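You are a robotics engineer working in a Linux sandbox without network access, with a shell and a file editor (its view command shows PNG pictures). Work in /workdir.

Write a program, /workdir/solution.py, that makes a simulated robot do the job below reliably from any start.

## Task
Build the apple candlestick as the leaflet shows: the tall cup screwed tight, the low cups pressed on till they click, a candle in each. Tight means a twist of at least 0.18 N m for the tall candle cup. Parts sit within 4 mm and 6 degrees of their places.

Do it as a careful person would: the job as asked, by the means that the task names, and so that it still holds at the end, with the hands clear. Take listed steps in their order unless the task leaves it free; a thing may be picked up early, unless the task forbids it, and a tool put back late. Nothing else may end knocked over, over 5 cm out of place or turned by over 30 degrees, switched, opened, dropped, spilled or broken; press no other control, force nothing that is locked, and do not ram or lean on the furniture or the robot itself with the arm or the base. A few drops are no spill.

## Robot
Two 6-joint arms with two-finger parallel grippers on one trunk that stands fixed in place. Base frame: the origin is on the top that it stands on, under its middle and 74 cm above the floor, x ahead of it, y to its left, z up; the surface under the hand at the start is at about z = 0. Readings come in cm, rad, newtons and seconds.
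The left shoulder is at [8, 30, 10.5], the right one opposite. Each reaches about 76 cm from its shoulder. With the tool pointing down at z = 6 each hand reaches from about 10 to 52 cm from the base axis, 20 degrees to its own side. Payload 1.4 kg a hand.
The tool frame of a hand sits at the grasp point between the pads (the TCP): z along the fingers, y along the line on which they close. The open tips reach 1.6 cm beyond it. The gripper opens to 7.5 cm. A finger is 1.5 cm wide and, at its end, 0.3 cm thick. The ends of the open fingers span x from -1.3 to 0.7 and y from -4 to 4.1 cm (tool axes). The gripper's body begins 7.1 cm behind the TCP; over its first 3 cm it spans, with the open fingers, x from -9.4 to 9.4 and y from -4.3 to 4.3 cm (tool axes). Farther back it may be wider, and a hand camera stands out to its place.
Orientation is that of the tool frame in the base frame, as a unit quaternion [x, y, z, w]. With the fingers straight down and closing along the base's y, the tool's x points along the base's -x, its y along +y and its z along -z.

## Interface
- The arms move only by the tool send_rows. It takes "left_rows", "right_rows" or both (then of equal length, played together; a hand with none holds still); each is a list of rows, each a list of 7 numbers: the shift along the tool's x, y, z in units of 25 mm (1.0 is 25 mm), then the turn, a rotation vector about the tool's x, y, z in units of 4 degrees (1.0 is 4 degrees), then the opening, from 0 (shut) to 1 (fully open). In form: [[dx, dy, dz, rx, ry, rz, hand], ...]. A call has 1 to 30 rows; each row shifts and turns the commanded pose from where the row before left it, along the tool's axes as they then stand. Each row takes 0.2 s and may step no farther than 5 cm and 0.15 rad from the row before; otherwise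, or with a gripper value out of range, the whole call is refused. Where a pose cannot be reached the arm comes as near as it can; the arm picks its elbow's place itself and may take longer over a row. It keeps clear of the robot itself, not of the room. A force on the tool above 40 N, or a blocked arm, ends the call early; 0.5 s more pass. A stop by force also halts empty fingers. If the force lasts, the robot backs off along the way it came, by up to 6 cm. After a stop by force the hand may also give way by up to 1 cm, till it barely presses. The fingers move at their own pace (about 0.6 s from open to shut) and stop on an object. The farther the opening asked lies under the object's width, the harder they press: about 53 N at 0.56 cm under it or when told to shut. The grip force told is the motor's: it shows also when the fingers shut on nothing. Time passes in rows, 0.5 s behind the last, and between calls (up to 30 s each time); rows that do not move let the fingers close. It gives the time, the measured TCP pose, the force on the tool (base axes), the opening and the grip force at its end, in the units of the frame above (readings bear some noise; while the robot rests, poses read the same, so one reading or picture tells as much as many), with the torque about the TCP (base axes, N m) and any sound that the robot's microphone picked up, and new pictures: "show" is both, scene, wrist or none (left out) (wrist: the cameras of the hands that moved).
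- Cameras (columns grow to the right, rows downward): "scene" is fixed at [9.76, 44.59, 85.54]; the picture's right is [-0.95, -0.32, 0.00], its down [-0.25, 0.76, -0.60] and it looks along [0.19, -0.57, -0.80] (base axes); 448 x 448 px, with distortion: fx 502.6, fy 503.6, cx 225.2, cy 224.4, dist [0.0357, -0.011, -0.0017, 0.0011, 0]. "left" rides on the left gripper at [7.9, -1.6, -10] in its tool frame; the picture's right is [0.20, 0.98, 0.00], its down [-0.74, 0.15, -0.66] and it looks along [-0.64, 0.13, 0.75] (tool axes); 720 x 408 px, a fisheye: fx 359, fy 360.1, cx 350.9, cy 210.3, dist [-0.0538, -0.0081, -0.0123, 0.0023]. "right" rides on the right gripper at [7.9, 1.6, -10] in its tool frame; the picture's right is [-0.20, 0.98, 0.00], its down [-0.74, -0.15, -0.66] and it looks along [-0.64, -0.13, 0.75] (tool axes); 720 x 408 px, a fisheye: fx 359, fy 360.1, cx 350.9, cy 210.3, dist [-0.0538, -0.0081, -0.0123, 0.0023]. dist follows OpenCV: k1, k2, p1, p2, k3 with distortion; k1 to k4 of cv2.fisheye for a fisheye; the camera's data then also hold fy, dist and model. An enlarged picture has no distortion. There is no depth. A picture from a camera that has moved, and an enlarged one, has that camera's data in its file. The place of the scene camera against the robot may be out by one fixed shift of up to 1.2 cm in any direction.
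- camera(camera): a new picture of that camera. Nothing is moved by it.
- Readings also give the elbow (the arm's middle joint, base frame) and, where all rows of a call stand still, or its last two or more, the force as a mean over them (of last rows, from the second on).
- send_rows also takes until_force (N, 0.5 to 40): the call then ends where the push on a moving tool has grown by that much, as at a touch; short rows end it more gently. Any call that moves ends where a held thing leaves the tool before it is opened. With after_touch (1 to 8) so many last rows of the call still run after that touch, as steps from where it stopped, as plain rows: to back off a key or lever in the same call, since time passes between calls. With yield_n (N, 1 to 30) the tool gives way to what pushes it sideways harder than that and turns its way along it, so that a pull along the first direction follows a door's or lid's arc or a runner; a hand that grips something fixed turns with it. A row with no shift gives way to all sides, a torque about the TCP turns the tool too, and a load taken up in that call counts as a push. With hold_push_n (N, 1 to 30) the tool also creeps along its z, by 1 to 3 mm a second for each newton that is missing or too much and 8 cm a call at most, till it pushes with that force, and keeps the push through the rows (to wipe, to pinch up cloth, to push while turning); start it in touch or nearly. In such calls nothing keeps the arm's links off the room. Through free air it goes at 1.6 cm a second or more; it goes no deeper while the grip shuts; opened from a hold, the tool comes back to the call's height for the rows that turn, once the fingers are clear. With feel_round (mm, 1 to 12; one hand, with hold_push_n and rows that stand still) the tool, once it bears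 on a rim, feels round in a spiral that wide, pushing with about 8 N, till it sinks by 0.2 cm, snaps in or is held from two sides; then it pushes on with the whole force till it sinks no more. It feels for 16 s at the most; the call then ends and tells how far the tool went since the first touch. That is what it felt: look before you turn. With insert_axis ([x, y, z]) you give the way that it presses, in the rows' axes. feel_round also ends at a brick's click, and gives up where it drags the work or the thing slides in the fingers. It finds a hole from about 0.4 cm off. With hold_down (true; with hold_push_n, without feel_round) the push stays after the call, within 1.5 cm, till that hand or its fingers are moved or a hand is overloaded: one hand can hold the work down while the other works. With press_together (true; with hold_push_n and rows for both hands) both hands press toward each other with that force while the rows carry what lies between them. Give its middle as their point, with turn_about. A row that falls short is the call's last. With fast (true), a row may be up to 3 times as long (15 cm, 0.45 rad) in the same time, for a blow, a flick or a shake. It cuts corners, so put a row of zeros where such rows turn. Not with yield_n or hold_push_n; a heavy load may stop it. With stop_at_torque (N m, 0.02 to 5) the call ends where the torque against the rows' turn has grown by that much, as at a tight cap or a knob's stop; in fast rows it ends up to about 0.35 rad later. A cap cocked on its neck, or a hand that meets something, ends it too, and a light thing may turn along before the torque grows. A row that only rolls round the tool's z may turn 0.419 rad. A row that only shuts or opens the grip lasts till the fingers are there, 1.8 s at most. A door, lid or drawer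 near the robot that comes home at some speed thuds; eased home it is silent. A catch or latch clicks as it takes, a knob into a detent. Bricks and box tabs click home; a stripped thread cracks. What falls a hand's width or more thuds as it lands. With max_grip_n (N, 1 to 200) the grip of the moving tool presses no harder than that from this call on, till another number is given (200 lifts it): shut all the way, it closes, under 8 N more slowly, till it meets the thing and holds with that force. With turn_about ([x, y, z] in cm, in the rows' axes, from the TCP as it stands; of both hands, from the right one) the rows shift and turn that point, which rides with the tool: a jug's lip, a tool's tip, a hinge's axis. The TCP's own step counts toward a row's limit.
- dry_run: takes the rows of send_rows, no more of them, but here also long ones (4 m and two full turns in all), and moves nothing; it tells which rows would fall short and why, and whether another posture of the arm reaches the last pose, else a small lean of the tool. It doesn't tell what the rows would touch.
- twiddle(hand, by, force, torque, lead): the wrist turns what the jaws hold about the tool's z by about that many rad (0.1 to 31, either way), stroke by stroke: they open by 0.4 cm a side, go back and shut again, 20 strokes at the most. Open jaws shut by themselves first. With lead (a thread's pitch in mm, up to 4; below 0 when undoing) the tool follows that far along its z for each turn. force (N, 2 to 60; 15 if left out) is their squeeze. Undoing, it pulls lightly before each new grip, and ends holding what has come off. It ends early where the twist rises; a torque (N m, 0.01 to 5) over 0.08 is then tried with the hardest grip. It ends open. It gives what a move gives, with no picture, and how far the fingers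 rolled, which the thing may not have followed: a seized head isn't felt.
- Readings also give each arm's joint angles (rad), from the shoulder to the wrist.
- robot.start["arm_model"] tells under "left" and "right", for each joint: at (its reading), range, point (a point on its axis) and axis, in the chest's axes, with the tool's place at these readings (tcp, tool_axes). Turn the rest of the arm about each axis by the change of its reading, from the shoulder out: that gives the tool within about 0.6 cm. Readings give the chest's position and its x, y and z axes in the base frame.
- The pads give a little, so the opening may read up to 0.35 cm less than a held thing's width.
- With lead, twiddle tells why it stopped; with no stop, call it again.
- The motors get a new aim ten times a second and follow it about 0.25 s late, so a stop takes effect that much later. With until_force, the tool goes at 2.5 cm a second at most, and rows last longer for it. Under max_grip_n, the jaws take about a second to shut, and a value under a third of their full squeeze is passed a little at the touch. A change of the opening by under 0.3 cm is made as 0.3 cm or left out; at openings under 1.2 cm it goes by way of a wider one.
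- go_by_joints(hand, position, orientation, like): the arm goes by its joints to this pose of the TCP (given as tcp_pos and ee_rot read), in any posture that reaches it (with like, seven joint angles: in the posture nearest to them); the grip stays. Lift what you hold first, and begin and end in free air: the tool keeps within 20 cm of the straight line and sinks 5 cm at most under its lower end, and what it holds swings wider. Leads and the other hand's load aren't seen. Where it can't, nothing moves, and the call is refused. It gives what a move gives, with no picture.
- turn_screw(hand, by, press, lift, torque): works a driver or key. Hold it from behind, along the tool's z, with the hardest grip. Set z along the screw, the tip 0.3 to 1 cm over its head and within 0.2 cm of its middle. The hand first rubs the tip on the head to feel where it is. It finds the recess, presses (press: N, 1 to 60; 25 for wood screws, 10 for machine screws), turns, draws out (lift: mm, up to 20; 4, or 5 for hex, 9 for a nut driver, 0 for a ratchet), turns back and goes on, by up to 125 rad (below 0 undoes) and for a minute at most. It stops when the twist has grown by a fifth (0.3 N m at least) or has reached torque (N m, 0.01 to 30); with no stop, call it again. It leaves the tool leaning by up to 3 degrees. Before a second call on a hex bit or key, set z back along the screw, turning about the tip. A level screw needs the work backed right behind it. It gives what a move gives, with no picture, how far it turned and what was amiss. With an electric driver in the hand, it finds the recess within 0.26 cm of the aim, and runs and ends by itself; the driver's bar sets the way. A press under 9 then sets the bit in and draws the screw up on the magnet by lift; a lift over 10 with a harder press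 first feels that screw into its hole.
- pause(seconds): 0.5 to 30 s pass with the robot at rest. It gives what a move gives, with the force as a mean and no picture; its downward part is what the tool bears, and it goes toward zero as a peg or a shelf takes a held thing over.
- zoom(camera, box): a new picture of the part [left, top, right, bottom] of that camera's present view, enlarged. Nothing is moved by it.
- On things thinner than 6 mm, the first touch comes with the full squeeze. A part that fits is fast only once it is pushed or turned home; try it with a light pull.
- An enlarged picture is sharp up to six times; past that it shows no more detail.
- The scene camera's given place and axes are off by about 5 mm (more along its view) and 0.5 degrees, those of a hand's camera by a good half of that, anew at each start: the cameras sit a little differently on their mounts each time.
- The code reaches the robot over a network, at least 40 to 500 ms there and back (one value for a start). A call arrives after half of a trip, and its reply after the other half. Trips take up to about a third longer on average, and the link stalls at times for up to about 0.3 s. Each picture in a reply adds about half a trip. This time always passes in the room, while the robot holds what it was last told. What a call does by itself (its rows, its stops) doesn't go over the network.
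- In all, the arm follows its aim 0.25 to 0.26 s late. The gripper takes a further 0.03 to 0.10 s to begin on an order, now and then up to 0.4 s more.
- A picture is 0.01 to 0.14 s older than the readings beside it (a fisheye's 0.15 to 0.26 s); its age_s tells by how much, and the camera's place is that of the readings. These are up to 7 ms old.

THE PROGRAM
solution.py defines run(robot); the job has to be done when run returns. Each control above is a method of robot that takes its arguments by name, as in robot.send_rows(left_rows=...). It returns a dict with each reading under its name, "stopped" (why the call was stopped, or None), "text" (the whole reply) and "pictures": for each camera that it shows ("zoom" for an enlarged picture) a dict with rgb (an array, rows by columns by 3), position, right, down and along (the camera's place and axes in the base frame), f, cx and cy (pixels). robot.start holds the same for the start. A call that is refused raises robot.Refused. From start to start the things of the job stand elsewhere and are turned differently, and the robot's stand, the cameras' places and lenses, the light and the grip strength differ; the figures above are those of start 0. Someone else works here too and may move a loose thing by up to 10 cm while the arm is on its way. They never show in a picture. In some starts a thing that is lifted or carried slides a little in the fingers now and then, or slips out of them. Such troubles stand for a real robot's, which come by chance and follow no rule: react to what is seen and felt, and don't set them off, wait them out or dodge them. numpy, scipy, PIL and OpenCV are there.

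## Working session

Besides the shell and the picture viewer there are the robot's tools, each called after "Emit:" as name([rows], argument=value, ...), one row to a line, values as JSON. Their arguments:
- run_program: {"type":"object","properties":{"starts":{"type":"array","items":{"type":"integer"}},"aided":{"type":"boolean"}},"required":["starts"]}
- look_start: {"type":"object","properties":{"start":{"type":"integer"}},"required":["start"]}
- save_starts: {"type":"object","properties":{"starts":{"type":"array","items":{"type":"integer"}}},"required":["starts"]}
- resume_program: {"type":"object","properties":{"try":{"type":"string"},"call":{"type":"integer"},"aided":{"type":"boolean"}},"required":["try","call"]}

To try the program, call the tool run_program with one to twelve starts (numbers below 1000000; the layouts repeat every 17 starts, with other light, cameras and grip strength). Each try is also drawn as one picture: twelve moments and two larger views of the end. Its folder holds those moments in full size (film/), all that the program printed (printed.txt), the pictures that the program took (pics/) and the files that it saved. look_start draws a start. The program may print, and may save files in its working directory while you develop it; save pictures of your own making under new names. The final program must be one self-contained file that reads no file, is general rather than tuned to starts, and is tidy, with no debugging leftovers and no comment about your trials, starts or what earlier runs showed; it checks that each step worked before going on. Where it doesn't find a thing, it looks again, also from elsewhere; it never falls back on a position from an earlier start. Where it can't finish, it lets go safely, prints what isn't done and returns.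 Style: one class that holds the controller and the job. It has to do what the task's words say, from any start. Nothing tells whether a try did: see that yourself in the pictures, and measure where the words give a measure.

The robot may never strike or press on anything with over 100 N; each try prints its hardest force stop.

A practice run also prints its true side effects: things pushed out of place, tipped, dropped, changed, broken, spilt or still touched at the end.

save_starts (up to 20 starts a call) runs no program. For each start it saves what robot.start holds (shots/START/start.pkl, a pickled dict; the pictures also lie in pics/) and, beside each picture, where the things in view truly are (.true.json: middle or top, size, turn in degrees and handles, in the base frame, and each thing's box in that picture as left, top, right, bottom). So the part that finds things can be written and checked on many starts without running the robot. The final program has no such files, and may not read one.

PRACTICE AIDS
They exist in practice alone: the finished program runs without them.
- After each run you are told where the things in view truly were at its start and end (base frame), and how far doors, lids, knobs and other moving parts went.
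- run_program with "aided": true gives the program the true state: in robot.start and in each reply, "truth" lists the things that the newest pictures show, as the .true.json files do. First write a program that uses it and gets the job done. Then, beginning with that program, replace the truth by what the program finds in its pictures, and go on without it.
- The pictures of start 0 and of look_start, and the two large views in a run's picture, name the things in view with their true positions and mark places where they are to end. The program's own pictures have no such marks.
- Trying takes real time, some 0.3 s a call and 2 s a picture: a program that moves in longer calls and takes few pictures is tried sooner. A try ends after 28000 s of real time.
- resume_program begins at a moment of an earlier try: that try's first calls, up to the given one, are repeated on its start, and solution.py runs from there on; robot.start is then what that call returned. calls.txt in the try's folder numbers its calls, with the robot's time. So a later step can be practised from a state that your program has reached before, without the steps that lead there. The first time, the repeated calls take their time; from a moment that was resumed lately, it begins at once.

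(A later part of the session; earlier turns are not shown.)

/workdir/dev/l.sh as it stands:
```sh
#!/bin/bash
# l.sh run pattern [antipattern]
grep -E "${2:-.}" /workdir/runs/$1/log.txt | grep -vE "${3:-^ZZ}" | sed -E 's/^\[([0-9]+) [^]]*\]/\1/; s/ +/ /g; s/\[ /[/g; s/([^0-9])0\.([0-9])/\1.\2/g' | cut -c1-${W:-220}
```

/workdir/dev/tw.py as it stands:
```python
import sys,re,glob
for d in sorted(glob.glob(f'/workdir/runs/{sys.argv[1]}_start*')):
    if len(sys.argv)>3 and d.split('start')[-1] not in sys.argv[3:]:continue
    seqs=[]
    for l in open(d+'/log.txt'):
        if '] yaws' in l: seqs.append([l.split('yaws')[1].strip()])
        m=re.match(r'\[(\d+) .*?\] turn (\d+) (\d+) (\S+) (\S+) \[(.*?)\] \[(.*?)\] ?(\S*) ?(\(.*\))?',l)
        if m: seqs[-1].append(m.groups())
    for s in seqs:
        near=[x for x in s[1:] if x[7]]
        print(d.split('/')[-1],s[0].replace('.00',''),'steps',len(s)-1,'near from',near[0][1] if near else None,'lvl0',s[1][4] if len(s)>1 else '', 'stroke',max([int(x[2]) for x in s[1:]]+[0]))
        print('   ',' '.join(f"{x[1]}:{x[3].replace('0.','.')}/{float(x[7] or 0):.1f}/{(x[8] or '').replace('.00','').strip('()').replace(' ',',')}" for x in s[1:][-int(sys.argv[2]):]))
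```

Emit:
run_program(starts=[63,65,53,51,50,40,45,39])

```text
start 63: the program ran to its end; ended at 3426 s after 1410 calls; force stops 0; side effects: none; picture: runs/030_start63/film.png
truly, at the start (base frame, cm): candlestick foot middle [33.0, -3.0, 9.1], turned -90.0 degrees; red apple bead middle [26.6, 27.4, 3.5], turned 98.0 degrees; long candle arm middle [39.5, 17.0, 2.5], turned -90.0 degrees; yellow apple bead middle [13.4, 17.3, 2.6], turned -99.0 degrees; short candle arm middle [32.5, 17.0, 2.5], turned -90.0 degrees; short candle middle [33.5, -17.0, 6.2], turned -90.0 degrees; short candle middle [33.5, -22.5, 6.2], turned -90.0 degrees; short candle middle [33.5, -28.0, 6.2], turned -90.0 degrees; short candle middle [39.5, -19.7, 6.2], turned -90.0 degrees; short candle middle [39.5, -25.0, 6.2], turned -91.0 degrees; tall candle cup middle [25.3, -27.7, 2.9], turned -163.0 degrees; low candle cup middle [28.0, -14.5, 2.9], turned -90.0 degrees; low candle cup middle [28.0, -21.5, 2.9], turned -90.0 degrees; low candle cup middle [16.8, -31.9, 1.7], turned 27.0 degrees; low candle cup middle [21.9, 1.1, 2.9], turned 38.0 degrees; candlestick work board middle [31.0, -3.0, 1.5], turned -90.0 degrees
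truly, at the end (base frame, cm): candlestick foot middle [32.3, -3.5, 9.1], turned -98.0 degrees; red apple bead middle [32.4, -3.5, 5.7], turned 52.0 degrees; long candle arm middle [32.3, -3.5, 9.2], turned -99.0 degrees; yellow apple bead middle [32.3, -3.5, 11.9], turned 51.0 degrees; short candle arm middle [32.3, -3.5, 15.4], turned -10.0 degrees; short candle middle [30.8, -12.1, 16.0], turned -142.0 degrees; short candle middle [32.3, -3.5, 23.9], turned -98.0 degrees; short candle middle [38.4, -4.6, 22.2], turned -114.0 degrees; short candle middle [33.7, 5.2, 16.0], turned -124.0 degrees; short candle middle [26.2, -2.5, 22.2], turned 117.0 degrees; tall candle cup middle [32.3, -3.5, 18.3], turned -133.0 degrees; low candle cup middle [30.9, -12.2, 11.3], turned -116.0 degrees; low candle cup middle [38.4, -4.6, 17.5], turned 30.0 degrees; low candle cup middle [26.2, -2.4, 17.5], turned 4.0 degrees; low candle cup middle [33.6, 5.2, 11.3], turned 79.0 degrees; right fifth garden window middle [83.0, 36.8, 22.9], turned to 0.0 degrees (shut 0.0, open 70.0)
truly, parts that move: right sixth garden window turns from 0 (shut) to 70 (open) degrees: 0 at the start, 0 to 0 on the way, 0 at the end; right fifth garden window turns from 0 (shut) to 70 (open) degrees: 0 at the start, 0 to 0 on the way, 0 at the end
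Trying again, as test drop.
Trying again, as the low cup isn't where it was.
Trying again, as test drop.
Trying again, as the candle isn't where it was.
The candlestick is built.

start 65: the program ran to its end; ended at 3882 s after 1475 calls; force stops 0; side effects: none; picture: runs/030_start65/film.png
truly, at the start (base frame, cm): candlestick foot middle [33.0, 7.0, 9.1], turned -90.0 degrees; red apple bead middle [16.0, 37.9, 2.6], turned 11.0 degrees; long candle arm middle [43.4, 6.6, 2.5], turned 89.0 degrees; yellow apple bead middle [10.1, 14.5, 2.3], turned -100.0 degrees; short candle arm middle [32.5, 27.0, 2.5], turned -90.0 degrees; short candle middle [33.5, -7.0, 6.2], turned -90.0 degrees; short candle middle [33.5, -12.5, 6.2], turned -90.0 degrees; short candle middle [33.5, -18.0, 6.2], turned -90.0 degrees; short candle middle [39.5, -9.7, 6.2], turned -90.0 degrees; short candle middle [39.5, -15.2, 6.2], turned -90.0 degrees; tall candle cup middle [35.7, -24.0, 2.9], turned 14.0 degrees; low candle cup middle [28.0, -4.5, 2.9], turned -90.0 degrees; low candle cup middle [28.0, -11.5, 2.9], turned -90.0 degrees; low candle cup middle [16.3, -3.4, 1.8], turned -48.0 degrees; low candle cup middle [16.7, -15.1, 1.7], turned -50.0 degrees; candlestick leaflet middle [57.4, 15.2, 13.3], turned -93.0 degrees
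truly, at the end (base frame, cm): candlestick foot middle [33.4, 6.2, 9.1], turned -97.0 degrees; red apple bead middle [33.5, 6.2, 5.7], turned 49.0 degrees; long candle arm middle [33.4, 6.3, 9.2], turned 81.0 degrees; yellow apple bead middle [33.5, 6.2, 11.9], turned -106.0 degrees; short candle arm middle [33.4, 6.2, 15.4], turned -9.0 degrees; short candle middle [32.1, -2.4, 16.0], turned -142.0 degrees; short candle middle [27.3, 7.1, 22.2], turned -178.0 degrees; short candle middle [39.5, 5.2, 22.2], turned -87.0 degrees; short candle middle [34.8, 14.9, 16.0], turned -106.0 degrees; short candle middle [33.4, 6.2, 23.9], turned -95.0 degrees; tall candle cup middle [33.4, 6.2, 18.3], turned -101.0 degrees; low candle cup middle [32.1, -2.4, 11.3], turned -51.0 degrees; low candle cup middle [34.8, 15.0, 11.3], turned -97.0 degrees; low candle cup middle [27.3, 7.2, 17.5], turned -144.0 degrees; low candle cup middle [39.5, 5.2, 17.5], turned 52.0 degrees; candlestick leaflet middle [57.4, 15.2, 13.3], turned -93.0 degrees
truly, parts that move: left sixth garden window turns from 0 (shut) to 70 (open) degrees: 0 at the start, 0 to 0 on the way, 0 at the end
Trying again, as test drop.
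Trying again, as the short bar isn't where it was.
Trying again, as test drop.
Trying again, as the candle isn't where it was.
The candlestick is built.

start 53: the program ran to its end; ended at 3528 s after 1290 calls; force stops 0; side effects: none; picture: runs/030_start53/film.png
truly, at the start (base frame, cm): candlestick foot middle [32.6, 2.0, 9.1], turned -88.0 degrees; red apple bead middle [3.3, 10.9, 2.6], turned -142.0 degrees; long candle arm middle [38.5, 22.2, 2.5], turned -88.0 degrees; yellow apple bead middle [25.3, 17.3, 3.5], turned -14.0 degrees; short candle arm middle [31.5, 22.0, 2.5], turned -88.0 degrees; short candle middle [33.5, -11.9, 6.2], turned -88.0 degrees; short candle middle [33.7, -17.4, 6.2], turned -88.0 degrees; short candle middle [33.9, -22.9, 6.2], turned -88.0 degrees; short candle middle [39.6, -14.5, 6.2], turned -88.0 degrees; short candle middle [39.8, -19.9, 6.2], turned -88.0 degrees; tall candle cup middle [19.9, 1.1, 2.9], turned 149.0 degrees; low candle cup middle [28.0, -9.6, 2.9], turned -88.0 degrees; low candle cup middle [28.2, -16.6, 2.9], turned -88.0 degrees; low candle cup middle [16.8, -24.8, 1.8], turned -101.0 degrees; low candle cup middle [33.0, -31.6, 1.8], turned -171.0 degrees; candlestick work board middle [30.6, 2.0, 1.5], turned -88.0 degrees
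truly, at the end (base frame, cm): candlestick foot middle [32.0, 2.3, 9.1], turned -92.0 degrees; red apple bead middle [31.9, 2.3, 5.7], turned -147.0 degrees; long candle arm middle [32.0, 2.3, 9.2], turned -93.0 degrees; yellow apple bead middle [31.9, 2.3, 11.9], turned -21.0 degrees; short candle arm middle [32.0, 2.3, 15.4], turned -4.0 degrees; short candle middle [31.6, -6.5, 16.0], turned -131.0 degrees; short candle middle [25.8, 2.7, 22.2], turned 59.0 degrees; short candle middle [38.2, 1.8, 22.2], turned -109.0 degrees; short candle middle [32.4, 11.0, 16.0], turned -98.0 degrees; short candle middle [32.0, 2.3, 23.9], turned -92.0 degrees; tall candle cup middle [32.0, 2.3, 18.3], turned 100.0 degrees; low candle cup middle [31.6, -6.5, 11.3], turned -71.0 degrees; low candle cup middle [32.4, 11.1, 11.3], turned -56.0 degrees; low candle cup middle [25.8, 2.7, 17.5], turned -160.0 degrees; low candle cup middle [38.2, 1.9, 17.5], turned -25.0 degrees; right fifth garden window middle [83.0, 41.8, 22.9], turned to 0.0 degrees (shut 0.0, open 70.0)
truly, parts that move: right fifth garden window turns from 0 (shut) to 70 (open) degrees: 0 at the start, 0 to 0 on the way, 0 at the end
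Trying again, as test drop.
Trying again, as the long bar isn't where it was.
Trying again, as test drop.
Trying again, as the candle isn't where it was.
The candlestick is built.

start 51: the program ran to its end; ended at 2485 s after 752 calls; force stops 0; side effects: none; picture: runs/030_start51/film.png
truly, at the start (base frame, cm): candlestick foot middle [38.0, -3.0, 9.1], turned -90.0 degrees; red apple bead middle [26.5, 28.7, 3.5], turned -170.0 degrees; long candle arm middle [44.5, 17.0, 2.5], turned -90.0 degrees; yellow apple bead middle [23.3, 7.4, 3.5], turned -91.0 degrees; short candle arm middle [37.5, 17.0, 2.5], turned -90.0 degrees; short candle middle [38.5, -17.0, 6.2], turned -90.0 degrees; short candle middle [38.5, -22.5, 6.2], turned -90.0 degrees; short candle middle [38.5, -27.9, 6.2], turned -94.0 degrees; short candle middle [44.5, -19.7, 6.2], turned -90.0 degrees; short candle middle [44.5, -25.2, 6.2], turned -90.0 degrees; tall candle cup middle [20.6, -1.5, 1.7], turned 106.0 degrees; low candle cup middle [33.0, -14.5, 2.9], turned -90.0 degrees; low candle cup middle [33.0, -21.5, 2.9], turned -90.0 degrees; low candle cup middle [23.1, -29.3, 2.9], turned 159.0 degrees; low candle cup middle [23.7, -20.6, 2.9], turned -54.0 degrees; candlestick work board middle [36.0, -3.0, 1.5], turned -90.0 degrees
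truly, at the end (base frame, cm): candlestick foot middle [38.0, -3.0, 9.1], turned -90.0 degrees; red apple bead middle [38.0, -2.9, 5.7], turned -85.0 degrees; long candle arm middle [38.0, -3.0, 9.3], turned -91.0 degrees; yellow apple bead middle [38.1, -3.0, 11.9], turned -103.0 degrees; short candle arm middle [38.0, -3.0, 15.5], turned 0.0 degrees; short candle middle [40.0, 35.4, 5.0], turned -38.0 degrees; short candle middle [17.1, 11.6, 5.0], turned 42.0 degrees; short candle middle [16.1, -9.7, 5.0], turned 4.0 degrees; short candle middle [28.6, -41.5, 5.0], turned -70.0 degrees; short candle middle [39.2, -41.1, 5.0], turned -114.0 degrees; tall candle cup middle [37.8, -10.8, 3.1], turned 48.0 degrees; low candle cup middle [27.7, 10.1, 2.9], turned -76.0 degrees; low candle cup middle [17.1, 0.8, 1.7], turned -152.0 degrees; low candle cup middle [23.1, -29.3, 2.9], turned 159.0 degrees; low candle cup middle [23.7, -20.6, 2.9], turned -54.0 degrees; candlestick leaflet middle [60.8, -7.5, 13.3], turned -91.0 degrees
truly, parts that move: right fifth garden window turns from 0 (shut) to 70 (open) degrees: 0 at the start, 0 to 0 on the way, 0 at the end
Trying again, as test drop.
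Trying again, as the tall cup isn't where it was.
Trying again, as test drop.
Trying again, as the candle isn't where it was.
Trying again, as the tall cup can't be got at.
Trying again, as the tall cup can't be got at.
Trying again, as the tall cup can't be got at.
Trying again, as the tall cup can't be got at.
Trying again, as the tall cup can't be got at.
Trying again, as the tall cup can't be got at.
Trying again, as the tall cup can't be got at.
Trying again, as the tall cup can't be got at.
Trying again, as the tall cup can't be got at.
Trying again, as the tall cup can't be got at.
Trying again, as the tall cup can't be got at.
Trying again, as the tall cup can't be got at.
Trying again, as the tall cup can't be got at.
Trying again, as the tall cup can't be got at.
Trying again, as the tall cup can't be got at.
Trying again, as the tall cup can't be got at.
Trying again, as the tall cup can't be got at.
Trying again, as the tall cup can't be got at.
Trying again, as the tall cup can't be got at.
Stopped: the tall cup wouldn't go on.
Not done: tall cup, low cup, low cup, low cup, low cup, candle, candle, candle, candle, candle.

start 50: the program ran to its end; ended at 3643 s after 1491 calls; force stops 0; side effects: none; picture: runs/030_start50/film.png
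truly, at the start (base frame, cm): candlestick foot middle [38.0, 2.0, 9.1], turned -90.0 degrees; red apple bead middle [23.8, 25.1, 3.5], turned 38.0 degrees; long candle arm middle [44.5, 22.0, 2.5], turned -90.0 degrees; yellow apple bead middle [24.2, -3.6, 3.5], turned -54.0 degrees; short candle arm middle [37.5, 22.0, 2.5], turned -90.0 degrees; short candle middle [38.5, -12.0, 6.2], turned -90.0 degrees; short candle middle [38.5, -17.5, 6.2], turned -90.0 degrees; short candle middle [38.5, -23.0, 6.2], turned -90.0 degrees; short candle middle [44.5, -14.7, 6.2], turned -90.0 degrees; short candle middle [44.5, -20.2, 6.2], turned -90.0 degrees; tall candle cup middle [45.5, -26.0, 2.9], turned -149.0 degrees; low candle cup middle [33.0, -9.5, 2.9], turned -90.0 degrees; low candle cup middle [33.0, -16.5, 2.9], turned -90.0 degrees; low candle cup middle [27.4, -26.8, 2.9], turned 7.0 degrees; low candle cup middle [21.5, -26.1, 1.7], turned 170.0 degrees; candlestick work board middle [36.0, 2.0, 1.5], turned -90.0 degrees
truly, at the end (base frame, cm): candlestick foot middle [37.9, 1.8, 9.1], turned -95.0 degrees; red apple bead middle [38.0, 1.8, 5.7], turned 11.0 degrees; long candle arm middle [37.9, 1.9, 9.2], turned -96.0 degrees; yellow apple bead middle [37.9, 1.9, 11.9], turned -6.0 degrees; short candle arm middle [37.9, 1.8, 15.4], turned -7.0 degrees; short candle middle [36.9, -6.9, 16.0], turned -139.0 degrees; short candle middle [31.8, 2.7, 22.2], turned -91.0 degrees; short candle middle [44.1, 1.1, 22.2], turned -106.0 degrees; short candle middle [38.9, 10.6, 16.0], turned -121.0 degrees; short candle middle [38.0, 1.8, 23.9], turned -88.0 degrees; tall candle cup middle [37.9, 1.8, 18.3], turned -162.0 degrees; low candle cup middle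 [31.8, 2.6, 17.5], turned 64.0 degrees; low candle cup middle [44.1, 1.1, 17.5], turned -54.0 degrees; low candle cup middle [37.0, -6.9, 11.3], turned 69.0 degrees; low candle cup middle [38.8, 10.6, 11.3], turned -94.0 degrees; candlestick leaflet middle [63.7, 7.4, 13.3], turned -87.0 degrees
Trying again, as test drop.
Trying again, as the low cup isn't where it was.
Trying again, as test drop.
Trying again, as the candle isn't where it was.
Trying again, as the candle didn't get onto its place.
Trying again, as the candle didn't get onto its place.
Trying again, as the candle didn't get onto its place.
The candlestick is built.

start 40: the program ran to its end; ended at 4255 s after 1550 calls; force stops 0; side effects: none; picture: runs/030_start40/film.png
truly, at the start (base frame, cm): candlestick foot middle [34.0, 6.5, 9.1], turned 85.0 degrees; red apple bead middle [14.7, 22.1, 2.3], turned -104.0 degrees; long candle arm middle [45.5, 29.7, 2.5], turned 89.0 degrees; yellow apple bead middle [27.9, 44.0, 2.7], turned -178.0 degrees; short candle arm middle [37.5, 27.0, 2.5], turned -90.0 degrees; short candle middle [38.5, -7.0, 6.2], turned -90.0 degrees; short candle middle [38.5, -12.5, 6.2], turned -90.0 degrees; short candle middle [38.5, -18.0, 6.2], turned -90.0 degrees; short candle middle [44.5, -9.7, 6.2], turned -90.0 degrees; short candle middle [44.5, -15.2, 6.2], turned -90.0 degrees; tall candle cup middle [31.6, -12.6, 2.9], turned -75.0 degrees; low candle cup middle [33.0, -4.5, 2.9], turned -90.0 degrees; low candle cup middle [44.7, -4.5, 2.9], turned -177.0 degrees; low candle cup middle [52.2, -17.4, 1.7], turned 2.0 degrees; low candle cup middle [25.1, -26.7, 1.8], turned 177.0 degrees; candlestick work board middle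 [36.0, 7.0, 1.5], turned -90.0 degrees
truly, at the end (base frame, cm): candlestick foot middle [34.1, 5.7, 9.1], turned 84.0 degrees; red apple bead middle [34.1, 5.8, 5.7], turned -39.0 degrees; long candle arm middle [34.1, 5.7, 9.2], turned -91.0 degrees; yellow apple bead middle [34.1, 5.7, 11.9], turned 43.0 degrees; short candle arm middle [34.1, 5.7, 15.4], turned -6.0 degrees; short candle middle [40.2, 5.1, 22.2], turned -94.0 degrees; short candle middle [27.9, 6.4, 22.2], turned -83.0 degrees; short candle middle [34.0, 5.7, 23.9], turned -86.0 degrees; short candle middle [33.9, -3.1, 16.0], turned -81.0 degrees; short candle middle [34.2, 14.6, 16.0], turned 31.0 degrees; tall candle cup middle [34.1, 5.7, 18.3], turned -15.0 degrees; low candle cup middle [40.3, 5.1, 17.5], turned -75.0 degrees; low candle cup middle [34.2, 14.5, 11.3], turned -75.0 degrees; low candle cup middle [27.9, 6.4, 17.5], turned -89.0 degrees; low candle cup middle [33.9, -3.1, 11.3], turned -114.0 degrees; candlestick work board middle [36.0, 6.9, 1.5], turned -90.0 degrees
Trying again, as test drop.
Trying again, as the tall cup isn't where it was.
Trying again, as no clear way for the left arm.
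Trying again, as test drop.
Trying again, as the candle isn't where it was.
The candlestick is built.

start 45: the program ran to its end; ended at 3587 s after 1462 calls; force stops 0; side effects: none; picture: runs/030_start45/film.png
truly, at the start (base frame, cm): candlestick foot middle [38.0, 12.0, 9.1], turned -90.0 degrees; red apple bead middle [29.1, 38.7, 3.5], turned 93.0 degrees; long candle arm middle [44.5, 32.0, 2.5], turned -90.0 degrees; yellow apple bead middle [20.7, 37.5, 2.3], turned -44.0 degrees; short candle arm middle [37.5, 32.0, 2.5], turned -90.0 degrees; short candle middle [38.5, -2.0, 6.2], turned -90.0 degrees; short candle middle [38.5, -7.5, 6.2], turned -90.0 degrees; short candle middle [38.5, -13.0, 6.2], turned -90.0 degrees; short candle middle [44.5, -4.7, 6.2], turned -90.0 degrees; short candle middle [44.5, -10.2, 6.2], turned -90.0 degrees; tall candle cup middle [22.7, -11.9, 2.5], turned 169.0 degrees; low candle cup middle [33.0, 0.5, 2.9], turned -90.0 degrees; low candle cup middle [33.0, -6.5, 2.9], turned -90.0 degrees; low candle cup middle [33.4, -12.8, 2.9], turned 122.0 degrees; low candle cup middle [51.0, -16.9, 1.7], turned -100.0 degrees; candlestick work board middle [36.0, 12.0, 1.5], turned -90.0 degrees
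truly, at the end (base frame, cm): candlestick foot middle [37.7, 11.5, 9.1], turned -93.0 degrees; red apple bead middle [37.8, 11.5, 5.7], turned -83.0 degrees; long candle arm middle [37.7, 11.5, 9.2], turned -94.0 degrees; yellow apple bead middle [37.7, 11.4, 11.9], turned -173.0 degrees; short candle arm middle [37.7, 11.5, 15.4], turned -5.0 degrees; short candle middle [37.1, 2.8, 16.0], turned -154.0 degrees; short candle middle [43.8, 11.0, 22.2], turned -104.0 degrees; short candle middle [37.7, 11.6, 23.9], turned -69.0 degrees; short candle middle [31.5, 12.0, 22.2], turned 143.0 degrees; short candle middle [38.3, 20.3, 16.0], turned -83.0 degrees; tall candle cup middle [37.7, 11.5, 18.3], turned -160.0 degrees; low candle cup middle [31.5, 12.0, 17.5], turned -69.0 degrees; low candle cup middle [43.9, 11.0, 17.5], turned -71.0 degrees; low candle cup middle [38.3, 20.3, 11.3], turned 130.0 degrees; low candle cup middle [37.1, 2.7, 11.3], turned -62.0 degrees; candlestick leaflet middle [60.9, 18.6, 13.3], turned -92.0 degrees
truly, parts that move: left sixth garden window turns from 0 (shut) to 70 (open) degrees: 0 at the start, 0 to 0 on the way, 0 at the end
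Trying again, as the long bar isn't where it was.
Trying again, as test drop.
Trying again, as the candle isn't where it was.
Trying again, as the candle can't be got at.
The candlestick is built.

start 39: the program ran to its end; ended at 4950 s after 1921 calls; force stops 0; side effects: none; picture: runs/030_start39/film.png
truly, at the start (base frame, cm): candlestick foot middle [32.7, 12.5, 9.1], turned -88.0 degrees; red apple bead middle [17.6, 17.7, 3.5], turned -53.0 degrees; long candle arm middle [38.5, 32.7, 2.5], turned -88.0 degrees; yellow apple bead middle [9.0, 8.2, 2.3], turned -101.0 degrees; short candle arm middle [31.5, 32.5, 2.5], turned -88.0 degrees; short candle middle [33.7, -1.5, 6.2], turned -88.0 degrees; short candle middle [33.9, -7.0, 6.2], turned -88.0 degrees; short candle middle [34.0, -12.4, 6.2], turned -88.0 degrees; short candle middle [39.8, -4.0, 6.2], turned -88.0 degrees; short candle middle [40.0, -9.4, 6.2], turned -88.0 degrees; tall candle cup middle [34.0, -17.7, 2.9], turned -179.0 degrees; low candle cup middle [28.1, 0.9, 2.9], turned -88.0 degrees; low candle cup middle [38.5, 1.8, 2.9], turned 165.0 degrees; low candle cup middle [20.2, -16.5, 2.9], turned -70.0 degrees; low candle cup middle [39.5, -17.5, 2.9], turned 5.0 degrees; candlestick work board middle [30.7, 12.5, 1.5], turned -88.0 degrees
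truly, at the end (base frame, cm): candlestick foot middle [32.4, 12.3, 9.1], turned -91.0 degrees; red apple bead middle [32.4, 12.3, 5.7], turned 95.0 degrees; long candle arm middle [32.4, 12.3, 9.2], turned 88.0 degrees; yellow apple bead middle [32.3, 12.3, 11.9], turned -52.0 degrees; short candle arm middle [32.4, 12.3, 15.4], turned -3.0 degrees; short candle middle [32.1, 3.5, 16.0], turned -133.0 degrees; short candle middle [38.6, 12.0, 22.2], turned -114.0 degrees; short candle middle [32.4, 12.3, 23.9], turned -85.0 degrees; short candle middle [26.2, 12.6, 22.2], turned -127.0 degrees; short candle middle [32.8, 21.1, 16.0], turned -74.0 degrees; tall candle cup middle [32.4, 12.3, 18.3], turned -167.0 degrees; low candle cup middle [32.8, 21.1, 11.3], turned 165.0 degrees; low candle cup middle [26.2, 12.6, 17.5], turned 147.0 degrees; low candle cup middle [38.6, 12.0, 17.5], turned -4.0 degrees; low candle cup middle [32.1, 3.6, 11.3], turned -5.0 degrees; candlestick work board middle [30.7, 12.4, 1.5], turned -88.0 degrees
Trying again, as test drop.
Trying again, as the long bar isn't where it was.
Trying again, as test drop.
Trying again, as the candle isn't where it was.
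Trying again, as the candle isn't where it was.
Trying again, as there is no place for the candle.
Trying again, as there is no place for the candle.
Trying again, as there is no place for the candle.
Trying again, as there is no place for the candle.
Trying again, as there is no place for the candle.
Trying again, as there is no place for the candle.
Trying again, as there is no place for the candle.
Trying again, as the candle isn't where it was.
Trying again, as the candle isn't where it was.
Trying again, as the candle isn't where it was.
The candlestick is built.
```

```bash
cd /workdir; rm -rf runs/030*/pics; W=200 dev/l.sh 030_start40 "align|confirm (long|short)|plan|TESTDROP|raise|SAVED|resync" | head -70; python3 dev/tw.py 030 8
```

```text
58 SAVED red bead
64 plan red bead left cost 12.17 from [13.33 22.32 2.42] lean 150.00 to [16. 2.75 3.08] 3.20 5.40
100 plan red bead right cost 2.12 from [14.96 .25 2.68] lean 54.00 to [33.21 6.9 3.39] 3.20 5.40
153 SAVED long bar
153 plan long bar left cost 1.95 from [44.32 30.38 2.3 ] lean 39.00 to [33.12 6.85 7.94] 3.20 2.80
199 confirm long bar .57 .67 [-.01 -.01 -.03] [-.02 -.06 .17]
199 SAVED yellow bead
207 plan yellow bead left cost 1.82 from [26.13 44.39 2.69] lean 78.00 to [33.3 7.08 9.61] 3.20 5.40
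248 SAVED short bar
248 plan short bar left cost 1.61 from [36.34 27.55 2.33] lean 27.00 to [33.18 7.05 14.1 ] 3.20 2.80
291 confirm short bar .55 .47 [.05 .02 .01] [.09 -.03 .13]
291 SAVED tall cup
295 plan tall cup right cost 6.73 from [30.92 -12.3 2.93] lean 90.00 to [33.08 6.89 15.75] 3.20 2.70
307 TESTDROP tall cup [32.86 -10.45 8.25]
309 raise test drop
310 raise the tall cup isn't where it was
329 plan candle left cost 7.78 from [37.9 -6.58 6.18] lean 42.00 to [41.5 26. 1.09] 3.20 2.00
371 plan low cup right cost 12.78 from [32.35 -4.16 2.9 ] lean 40.00 to [16. 11. -.11] 3.20 2.70
383 resync [.03 -.74 -.17] 2
412 plan candle right cost 7.74 from [38. -12.08 6.18] lean 24.00 to [37. -31. -.11] 3.20 2.00
445 plan tall cup right cost 27.55 from [35.02 -9.79 2.88] lean 110.00 to [16. -4.96 1.03] 3.20 3.70
482 plan tall cup right cost 5.14 from [15.76 -2.61 1.9 ] lean 80.00 to [33.08 6.89 15.75] 3.20 2.70
910 align [.41 .49 .43 .51] [-.15 .37 .01] [.83 -.32 -.75]
910 aligned
917 SAVED low cup
924 plan low cup left cost 2.71 from [15.99 11.01 1.77] lean 35.00 to [39.74 5.68 15.46] 3.20 2.70
979 SAVED low cup
985 plan low cup right cost 2.11 from [24.64 -26.59 1.72] lean 20.00 to [33.41 -2.61 9.41] 3.20 2.70
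1034 SAVED low cup
1039 plan low cup left cost 3.81 from [43.96 -4.09 2.65] lean 40.00 to [33.22 15. 9.41] 3.20 2.70
1055 raise no clear way for the left arm
1099 SAVED low cup
1106 plan candle right cost 7.59 from [44.04 -14.72 6.16] lean 30.00 to [16. 3.5 -.11] 3.20 2.00
1143 plan candle right cost 7.56 from [43.97 -9.18 6.17] lean 36.00 to [16. 12.5 -.11] 3.20 2.00
1180 plan low cup right cost 20.50 from [51.54 -16.61 1.37] lean 110.00 to [19. -25.14 2.05] .90 3.70
1217 plan low cup right cost 4.27 from [18.75 -23.72 1.82] lean 80.00 to [27.2 6.79 15.61] 3.20 2.70
1273 SAVED candle
1273 plan candle left cost 1.31 from [41.43 25.88 6.05] lean 48.00 to [39.48 5.39 16.96] 3.20 2.00
1317 SAVED candle
1317 plan candle right cost 1.36 from [16.08 12.29 5.22] lean 54.00 to [33.64 6.19 18.71] 3.20 2.00
1329 TESTDROP candle [18.74 14.37 18.67]
1331 raise test drop
1332 raise the candle isn't where it was
1350 plan candle right cost 1.44 from [38.08 -17.62 6.18] lean 54.00 to [33.64 6.19 18.71] 3.20 2.00
1393 SAVED candle
1393 plan candle left cost 1.38 from [15.86 3.27 5.26] lean 30.00 to [33.14 15.13 10.89] 3.20 2.00
1439 SAVED candle
1439 plan candle right cost 1.18 from [18.12 14.68 5.22] lean 42.00 to [33.15 -2.47 10.77] 3.20 2.00
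1489 SAVED candle
1489 plan candle right cost 1.38 from [37.01 -30.96 4.96] lean 48.00 to [27.15 6.67 17.09] 3.20 2.00
1546 align [.55 .66 .57 .56] [-.02 -.04 .16] [-1.11 -.14 -.33]
1546 aligned
030_start39 (None None None) steps 134 near from 1131 lvl0 0.51 stroke 75
    1512:.56/-1.7/None,None,None 1518:.70/-2.0/None,None,None 1524:.52/-2.1/None,None,None 1530:.27/-2.3/None,None,None 1536:.19/-2.3/None,None,None 1542:.12/-2.4/None,None,None 1548:.34/-3.5/None,None,None 1554:.30/-5.2/None,None,None
030_start40 (None None None) steps 158 near from 1116 lvl0 0.50 stroke 105
    1623:.13/2.7/None,None,None 1629:.25/2.7/None,None,None 1635:.28/1.7/None,None,None 1641:.41/1.7/None,None,None 1647:.45/1.5/None,None,None 1653:.37/1.4/None,None,None 1659:.37/1.2/None,None,None 1665:.31/-0.7/None,None,None
030_start45 (None None None) steps 171 near from 971 lvl0 0.46 stroke 105
    1599:.46/-1.5/None,None,None 1605:.40/-1.6/None,None,None 1611:.31/-1.7/None,None,None 1617:.26/-1.7/None,None,None 1623:.16/-1.7/None,None,None 1629:.07/-1.8/None,None,None 1635:.18/-3.4/None,None,None 1641:.26/-4.6/None,None,None
030_start50 (None None None) steps 139 near from 1151 lvl0 0.52 stroke 75
    1554:.38/-2.9/None,None,None 1560:.49/-3.1/None,None,None 1566:.41/-3.3/None,None,None 1572:.44/-4.0/None,None,None 1575:.37/-4.8/None,None,None 1581:-.05/-4.5/None,None,None 1587:.31/-4.8/None,None,None 1593:.35/-5.7/None,None,None
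030_start53 (None None None) steps 144 near from 1076 lvl0 0.49 stroke 105
    1512:.52/-0.5/None,None,None 1518:.42/-1.0/None,None,None 1524:.34/-1.5/None,None,None 1530:.26/-1.6/None,None,None 1536:.16/-2.0/None,None,None 1542:.04/-2.0/None,None,None 1548:.17/-2.0/None,None,None 1554:.30/-3.2/None,None,None
030_start63 (None None None) steps 159 near from 1116 lvl0 0.50 stroke 105
    1629:.54/-3.5/None,None,None 1635:.42/-4.5/None,None,None 1641:.28/-4.7/None,None,None 1647:.20/-4.8/None,None,None 1653:.12/-4.8/None,None,None 1659:.39/-4.8/None,None,None 1665:.42/-5.2/None,None,None 1671:.42/-8.8/None,None,None
030_start65 (None None None) steps 180 near from 1050 lvl0 0.48 stroke 105
    1710:.31/-1.6/None,None,None 1716:.22/-1.7/None,None,None 1722:.17/-1.7/None,None,None 1728:.08/-1.7/None,None,None 1734:.04/-1.6/None,None,None 1740:.29/-3.1/None,None,None 1746:.35/-3.9/None,None,None 1752:.36/-8.0/None,None,None
```

```bash
cd /workdir && W=230 dev/l.sh 030_start40 "^\[(37[1-9]|38[0-9]|39[0-9]|40[0-9]|44[5-9]|45[0-9]|46[0-9]|49[0-9]|50[0-9]|51[0-9]|910|1546) " "settle" | head -60; W=120 dev/l.sh 030_start40 " turn " | awk '{print $1,$3,$(NF-3)}' | sed -n '55,158p' | tr '\n' ';'
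```

```text
371 inspect tall cup [.76 .7 ] [-.04 .09 -.05] tilt 77.46
371 plan low cup right cost 12.78 from [32.35 -4.16 2.9 ] lean 40.00 to [16. 11. -.11] 3.20 2.70
374 track (low cup .79 [.79] [187] [-.2 .08 -.02] [-.5 .85 -.09])
376 track (low cup .61 [.61] [170] [.02 .02 -.01] [.13 .1 .27])
378 gripped 2.48 2.70
381 track (low cup .73 [.73] [120] [-.12 -.04 .01] [-.17 .3 1.13])
383 resync [.03 -.74 -.17] 2
387 set down [-.03 .01 .21] [-.6 -1.9 2.4]
403 search ((low cup [15.99 10.97 1.89] .72) (low cup [35.02 -10.49 2.92] .36) (low cup [24.42 -26.2 2.09] .45))
445 inspect tall cup [.74 .7 ] [-0. -.08 -.09] tilt 77.23
445 plan tall cup right cost 27.55 from [35.02 -9.79 2.88] lean 110.00 to [16. -4.96 1.03] 3.20 3.70
448 track (tall cup .77 [.77] [175] [-.05 .03 -.02] [.53 -.12 .46])
450 track (tall cup .69 [.69] [184] [.04 -.11 -.03] [.01 -.23 -.21])
452 gripped 3.59 3.70
455 track (tall cup .62 [.62] [159] [-.04 -.01 -.01] [.21 0. 1.61])
459 set down [-.21 -.11 .17] [.3 -1.9 4.4]
492 track (tall cup .69 [.69] [147] [-.15 -.04 .06] [.41 .71 .55])
501 track (tall cup .59 [.46 .67 .68] [146 117 113] [-.01 .1 .04] [-.35 .25 -1.25]) (foot .45 [.46 .47 .43] [108 218 213] [.54 -.63 -.09] [-.51 -.23 3.87])
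501 seen [.4 .47 .76] [1.72 .84 -1.85]
508 track (tall cup .61 [.54 .69] [145 110] [0. -.05 -.03] [.03 .25 -.16]) (foot .46 [.55 .41] [86 188] [.04 -.07 -0. ] [.02 .06 -0. ])
508 seen [-.08 -.02 .12] [1.25 .6 -.6 ]
509 touch [.09 .02 .11] [-.4 -.8 -1.8]
510 touch [-.02 .07 -.32] [-1.5 -.6 -.7]
511 bear 2 0 [-.02 .06 -.63] [.1 .38 .25] [1.2 -1.1 2.7]
513 track (tall cup .60 [.55 .65] [139 114] [-0. -.03 -0. ] [1.04 .35 -.06]) (foot .51 [.63 .46] [67 164] [-.03 -.02 -.04] [0. .05 -0. ])
513 seen [.02 .05 -.59] [.2 -.69 .2 ]
517 yaws (None None None)
517 
517 
518 turn 20 20 .02 .50 [.1 .21 .45] [.5 1.2 3.5] 
518 
519 turn 40 40 .03 .50 [.19 .25 .44] [.7 .1 5. ] 
519 
910 align [.41 .49 .43 .51] [-.15 .37 .01] [.83 -.32 -.75]
910 track (long bar .54 [.42 .55 .55 .6 ] [116 128 117 123] [-.02 -.01 -.01] [.07 -.13 .78])
910 track (short bar .50 [.51 .53 .48 .49] [169 119 171 170] [-.09 .02 .01] [-.02 -.6 -3.6 ])
910 aligned
1546 align [.55 .66 .57 .56] [-.02 -.04 .16] [-1.11 -.14 -.33]
1546 track (long bar .52 [.5 .4 .55 .65] [79 80 77 78] [.02 -0. -.04] [-.05 .02 .03])
1546 track (short bar .48 [.28 .48 .5 .55] [53 90 99 101] [.04 .01 -.03] [-.04 .02 .59])
1546 aligned
1546 track (candle .52 [.65 .72 .11 .31] [19 47 11 31] [.08 .02 -.2 ] [-.07 .03 .03]) (low cup .44 [.43 .51 .46 .38] [55 103 81 150] [.09 .02 -.05] [-0. -.49 -0. ])
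1546 review .52 [-.03 -0. -.15]
1546 track (candle .63 [.55 .77 .58 .59] [89 82 42 82] [.03 .01 .05] [-.19 -.15 -.09]) (low cup .63 [.74 .65 .57 .59] [154 150 159 155] [.04 .03 -.02] [.25 -.15 -.02])
1546 review .63 [-0. -.04 .07]
1546 track (candle .59 [.37 .77 .03 .53] [25 80 13 32] [.04 .03 -.05] [-.65 .61 .06]) (tall cup .58 [.56 .68 .6 .49] [75 163 120 169] [.08 0. -.04] [.24 -.3 -.38])
1546 review .59 [-.11 -.04 -.01]
1546 track (candle .59 [.56 .71 0. .51] [90 65 0 52] [.06 .05 -.02] [-.57 .29 -.01]) (low cup .61 [.65 .2 0. .61] [155 12 0 159] [.1 -.01 -.01] [-.34 -.85 .02])
1546 review .59 [-.1 .02 -.02]
1546 track (candle .72 [.68 .81 .63 0. ] [89 91 64 0] [-.05 -.05 .03] [-.16 .17 -.12]) (low cup .64 [.54 .72 .66 0. ] [158 155 156 0] [-.02 -.04 -.01] [.23 -.83 -.11])
1546 review .72 [-.07 -.03 .04]
644 965 .09];645 985 .09];646 1005 .05];647 1025 .04];648 1045 .04];649 1050 .04];658 1070 .06];659 1090 .07];660 1110 .05];662 1116 3.21;664 1122 3.24;666 1128 3.31;668 1134 3.31;670 1140 3.36;672 1146 3.35;674 1152 3.30;676 1155 3.33;686 1161 3.20;688 1167 3.20;690 1173 3.21;692 1179 3.21;694 1185 3.18;696 1191 3.24;698 1197 3.21;700 1203 3.26;702 1209 3.32;704 1215 3.30;706 1221 3.30;708 1227 3.29;710 1233 3.40;712 1239 3.36;714 1245 3.38;716 1251 3.40;718 1257 3.35;720 1260 3.40;730 1266 3.20;732 1272 3.21;734 1278 3.21;736 1284 3.22;738 1290 3.23;740 1296 3.20;742 1302 3.27;744 1308 3.29;746 1314 3.33;748 1320 3.32;750 1326 3.36;752 1332 3.34;754 1338 3.39;756 1344 3.32;758 1350 3.38;760 1356 3.36;762 1362 3.36;764 1365 3.34;774 1371 3.34;776 1377 3.31;778 1383 3.37;780 1389 3.34;782 1395 3.30;784 1401 3.47;786 1407 3.37;788 1413 3.30;790 1419 3.43;792 1425 3.38;794 1431 3.37;796 1437 3.33;798 1443 3.37;800 1449 3.39;802 1455 3.39;804 1461 3.40;806 1467 3.38;808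 1470 3.40;818 1476 3.24;820 1482 3.29;822 1488 3.31;824 1494 3.37;826 1500 3.31;828 1506 3.37;830 1512 3.34;832 1518 3.35;834 1524 3.31;836 1530 3.36;838 1536 3.33;840 1542 3.33;842 1548 3.32;844 1554 3.30;846 1560 3.38;848 1566 3.44;850 1572 3.34;852 1575 3.27;862 1581 3.11;864 1587 3.09;866 1593 2.97;868 1599 2.84;870 1605 2.79;872 1611 2.81;874 1617 2.79;876 1623 2.73;878 1629 2.68;880 1635 1.66;882 1641 1.66;884 1647 1.51;886 1653 1.35;888 1659 1.17;890 1665 -.66;
```

```bash
cd /workdir && W=200 dev/l.sh 030_start51 "inspect|plan|TESTDROP|shove|SAVED|resync" | sed -n '10,45p'; echo; W=200 dev/l.sh 030_start39 "inspect|plan|TESTDROP|shove|SAVED|resync|raise|set down|gripped" | awk '$1>1100' | head -70
```

```text
210 plan short bar left cost 1.47 from [36.84 16.52 2.34] lean 45.00 to [36.74 -3.57 13.87] 3.20 2.80
255 SAVED tall cup
263 inspect tall cup [.59 .75] [-.19 -.1 .14] tilt 75.39
263 plan tall cup left cost 4.81 from [19.26 -1.79 1.82] lean 80.00 to [36.97 -3.61 15.6 ] 3.20 2.70
277 TESTDROP tall cup [31.17 -10.06 13.72]
303 inspect tall cup [.75 .74] [-.19 -.19 .03] tilt 76.38
303 plan low cup right cost 9.16 from [31.54 -15.01 2.86] lean 35.00 to [26.5 9.5 1.04] 3.20 2.70
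347 inspect tall cup [.71 .7 ] [.07 .16 .03] tilt 76.05
347 plan candle right cost 8.51 from [37.01 -17.67 6.12] lean 12.00 to [16. .5 -.16] 3.20 2.00
359 TESTDROP candle [27.09 -10.77 13.32]
379 inspect tall cup [.77 .68] [.01 -.08 .01] tilt 76.30
379 plan candle left cost 7.84 from [27.18 -10.89 6.22] lean 36.00 to [40. 35. -.16] 3.20 2.00
420 inspect tall cup [.76 .63] [-.08 .32 -.08] tilt 76.60
420 plan low cup right cost 7.39 from [31.36 -22.01 2.83] lean .00 to [16. .5 -.16] 3.20 2.70
461 inspect tall cup [.71 .74] [-.01 -.22 .02] tilt 76.51
461 plan candle right cost 7.98 from [36.83 -23.18 6.11] lean 48.00 to [16. 11. -.16] 3.20 2.00
503 inspect tall cup [.71 .73] [0. -.02 -.01] tilt 76.54
503 shove right [28.26 -10.03 3.02] [34.91 -12.79 3.02] [.57 .48 -.67]
533 inspect tall cup [.72 .76] [.01 .08 .25] tilt 95.72
533 plan candle right cost 8.40 from [42.97 -20.53 6. ] lean 24.00 to [26.5 -41.5 -.16] 3.20 2.00
568 inspect tall cup [.73 .76] [-.02 .06 -0. ] tilt 95.54
568 plan candle right cost 7.93 from [42.72 -25.94 6.01] lean 30.00 to [37. -41.5 -.16] 3.20 2.00
579 resync [-.14 .17 -.68] 2
604 inspect tall cup [.75 .76] [-.11 .13 -.03] tilt 96.00
610 inspect tall cup [.78 .77] [-.07 -.25 -.03] tilt 95.80
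616 inspect tall cup [.77 .77] [.01 .02 -.04] tilt 95.81
622 inspect tall cup [.78 .77] [0. -.01 .01] tilt 95.80
628 inspect tall cup [.75 .75] [-.01 -.01 -.01] tilt 95.78
634 inspect tall cup [.78 .76] [-.01 .01 .03] tilt 95.83
640 inspect tall cup [.75 .77] [.02 0. -.01] tilt 95.81
646 inspect tall cup [.76 .77] [0. -.02 -.02] tilt 95.76
652 inspect tall cup [.77 .76] [-.02 .01 .02] tilt 95.79
658 inspect tall cup [.77 .77] [-.03 .03 -0. ] tilt 95.94
664 inspect tall cup [.79 .76] [.03 -.03 -.03] tilt 95.81
670 inspect tall cup [.76 .76] [0. -0. .01] tilt 95.87
676 inspect tall cup [.78 .76] [.01 -0. .02] tilt 95.84

1121 SAVED candle
1121 plan candle left cost 1.40 from [35.61 -5.23 6.2 ] lean 48.00 to [39.57 14.15 17.09] 3.20 2.00
1128 gripped 1.90 2.00
1166 SAVED candle
1166 plan candle left cost 1.40 from [36.07 -10.79 6.07] lean 54.00 to [33.37 13.99 18.68] 3.20 2.00
1174 gripped 1.90 2.00
1178 TESTDROP candle [37.13 -7.8 11.75]
1180 raise test drop
1181 raise the candle isn't where it was
1234 resync [1.01 1.15 .48] 3
1249 plan candle left cost 1.44 from [36.88 -7.9 6.11] lean 54.00 to [33.37 13.99 18.68] 3.20 2.00
1257 gripped 1.91 2.00
1296 SAVED candle
1296 plan candle right cost 1.24 from [41.88 -7.55 6. ] lean 48.00 to [33.33 5.17 10.93] 3.20 2.00
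1301 raise the candle isn't where it was
1337 raise no clear way for the left arm
1355 resync [.97 1.1 .67] 3
1383 plan candle right cost 1.40 from [41.72 -7.44 5.91] lean 60.00 to [33.33 5.17 10.93] 3.20 2.00
1393 gripped 1.90 2.00
1396 raise there is no place for the candle
1398 raise there is no place for the candle
1400 raise there is no place for the candle
1402 raise there is no place for the candle
1404 raise there is no place for the candle
1406 raise there is no place for the candle
1408 raise there is no place for the candle
1419 set down [.23 .71 .92] [.9 -.3 7.9]
1456 raise no clear way for the left arm
1474 resync [.94 1.3 .59] 3
1489 plan candle right cost 1.75 from [41.35 -2.11 6.21] lean 60.00 to [33.33 5.17 10.93] 3.20 2.00
1493 raise the candle isn't where it was
1529 raise no clear way for the left arm
1547 resync [.89 .77 .46] 3
1562 plan candle right cost 1.64 from [35.07 .32 6.3 ] lean 42.00 to [33.33 5.17 10.93] 3.20 2.00
1570 gripped 1.90 2.00
1601 SAVED candle
1601 plan candle left cost 6.34 from [15.11 -8.23 .96] lean 90.00 to [33.16 22.76 11.09] 3.20 2.00
1610 gripped 1.90 2.00
1647 SAVED candle
1647 plan candle right cost 8.25 from [12.11 -5.18 .95] lean 102.00 to [27.17 14.1 17.26] 3.20 2.00
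1653 raise the candle isn't where it was
1687 raise no clear way for the left arm
1705 resync [.91 1.44 .66] 3
1766 plan candle right cost 1.77 from [41.28 -1.88 6.33] lean 60.00 to [27.17 14.1 17.26] 3.20 2.00
1772 raise the candle isn't where it was
1809 raise no clear way for the left arm
1827 resync [.9 1.13 .48] 3
1855 plan candle left cost 1.86 from [41.28 -1.94 5.99] lean 48.00 to [27.17 14.1 17.26] 3.20 2.00
1862 gripped 1.89 2.00
```

```bash
cd /workdir; W=330 dev/l.sh 030_start39 "search|track|raise|plan" "no place" | awk '$1>1170 && $1<1600' | grep -v "cup" | sed 's/candle //g' | head -40
```

```text
1172 track (.86 [.86] [73] [.27 .09 -.04] [.08 .1 .01])
1177 track (.77 [.77] [72] [.02 -.04 .01] [-.85 -2.03 .19])
1180 raise test drop
1181 raise the isn't where it was
1195 search (([65.71 -16.07 6.85] .00))
1249 search (([36.88 -7.9 6.11] .53) ([11.88 -57.81 4.94] .01) ([15.12 -56.51 5.45] .03))
1249 plan left cost 1.44 from [36.88 -7.9 6.11] lean 54.00 to [33.37 13.99 18.68] 3.20 2.00
1253 track (.76 [.76] [44] [-.22 .15 -.23] [-.12 -.03 .01])
1255 track (.88 [.88] [78] [.12 .01 -.02] [.29 -.02 -0. ])
1260 track (.78 [.78] [75] [.26 -0. .04] [-.58 -2.41 .39])
1296 plan right cost 1.24 from [41.88 -7.55 6. ] lean 48.00 to [33.33 5.17 10.93] 3.20 2.00
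1301 track (.28 [.28] [49] [-.52 -.03 -.17] [.12 -.05 -.01])
1301 raise the isn't where it was
1316 search (([47.79 15.52 7.16] .03) ([47.27 11.39 6.79] .10))
1337 raise no clear way for the left arm
1370 search (([11.97 -58.05 4.89] .00) ([14.42 -56.39 6.67] .00) ([11.37 -23.99 3.97] .01))
1383 search (([41.72 -7.44 5.91] .59) ([27.29 -1.1 6.21] .00) ([45.94 -10.92 4.83] .04))
1383 plan right cost 1.40 from [41.72 -7.44 5.91] lean 60.00 to [33.33 5.17 10.93] 3.20 2.00
1389 track (.37 [.37] [42] [-.1 .1 -0. ] [.08 .02 0. ])
1391 track (.31 [.31] [72] [.04 -.03 .02] [-.46 .06 -0. ])
1396 track (.29 [.29] [73] [-.01 -.01 -.02] [-.74 -1.15 -.9 ])
1396 track (.55 [.55] [65] [.31 -2.09 .4 ] [4.86 25. 3.3 ])
1398 track (.50 [.5] [77] [-.04 .01 -0. ] [-.01 -.26 -.08])
1400 track (.50 [.5] [76] [-.05 .02 .02] [-.14 -.06 -.02])
1402 track (.51 [.51] [76] [-.06 .02 .01] [.04 .02 -.09])
1404 track (.54 [.54] [65] [-.01 -.01 -.05] [.76 2.53 -.16])
1406 track (.50 [.5] [76] [-.02 .01 .04] [-.63 -2.15 .11])
1408 track (.51 [.51] [76] [-.05 .01 .01] [-.09 .06 -.01])
1410 track (.47 [.47] [76] [.01 0. -.01] [.06 -.12 -.05])
1434 search (([18.73 -8.57 5.17] .01))
1456 raise no clear way for the left arm
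1489 search (([15.11 -8.23 .96] .80) ([14.92 -8.09 .84] .58) ([14. -7.12 .91] .52))
1489 plan right cost 1.75 from [41.35 -2.11 6.21] lean 60.00 to [33.33 5.17 10.93] 3.20 2.00
1493 track (.21 [.21] [73] [-.39 .44 -.11] [-.06 1.45 -.12])
1493 raise the isn't where it was
1508 search (([57.83 28.83 5.31] .00))
1529 raise no clear way for the left arm
1562 search (([16.73 -9.89 .89] .53) ([12.11 -5.18 .95] .47) ([9.21 -58.11 6.88] .00))
1562 plan right cost 1.64 from [35.07 .32 6.3 ] lean 42.00 to [33.33 5.17 10.93] 3.20 2.00
1566 track (.39 [.39] [86] [-.36 -.3 -.29] [.37 .01 .01])
```

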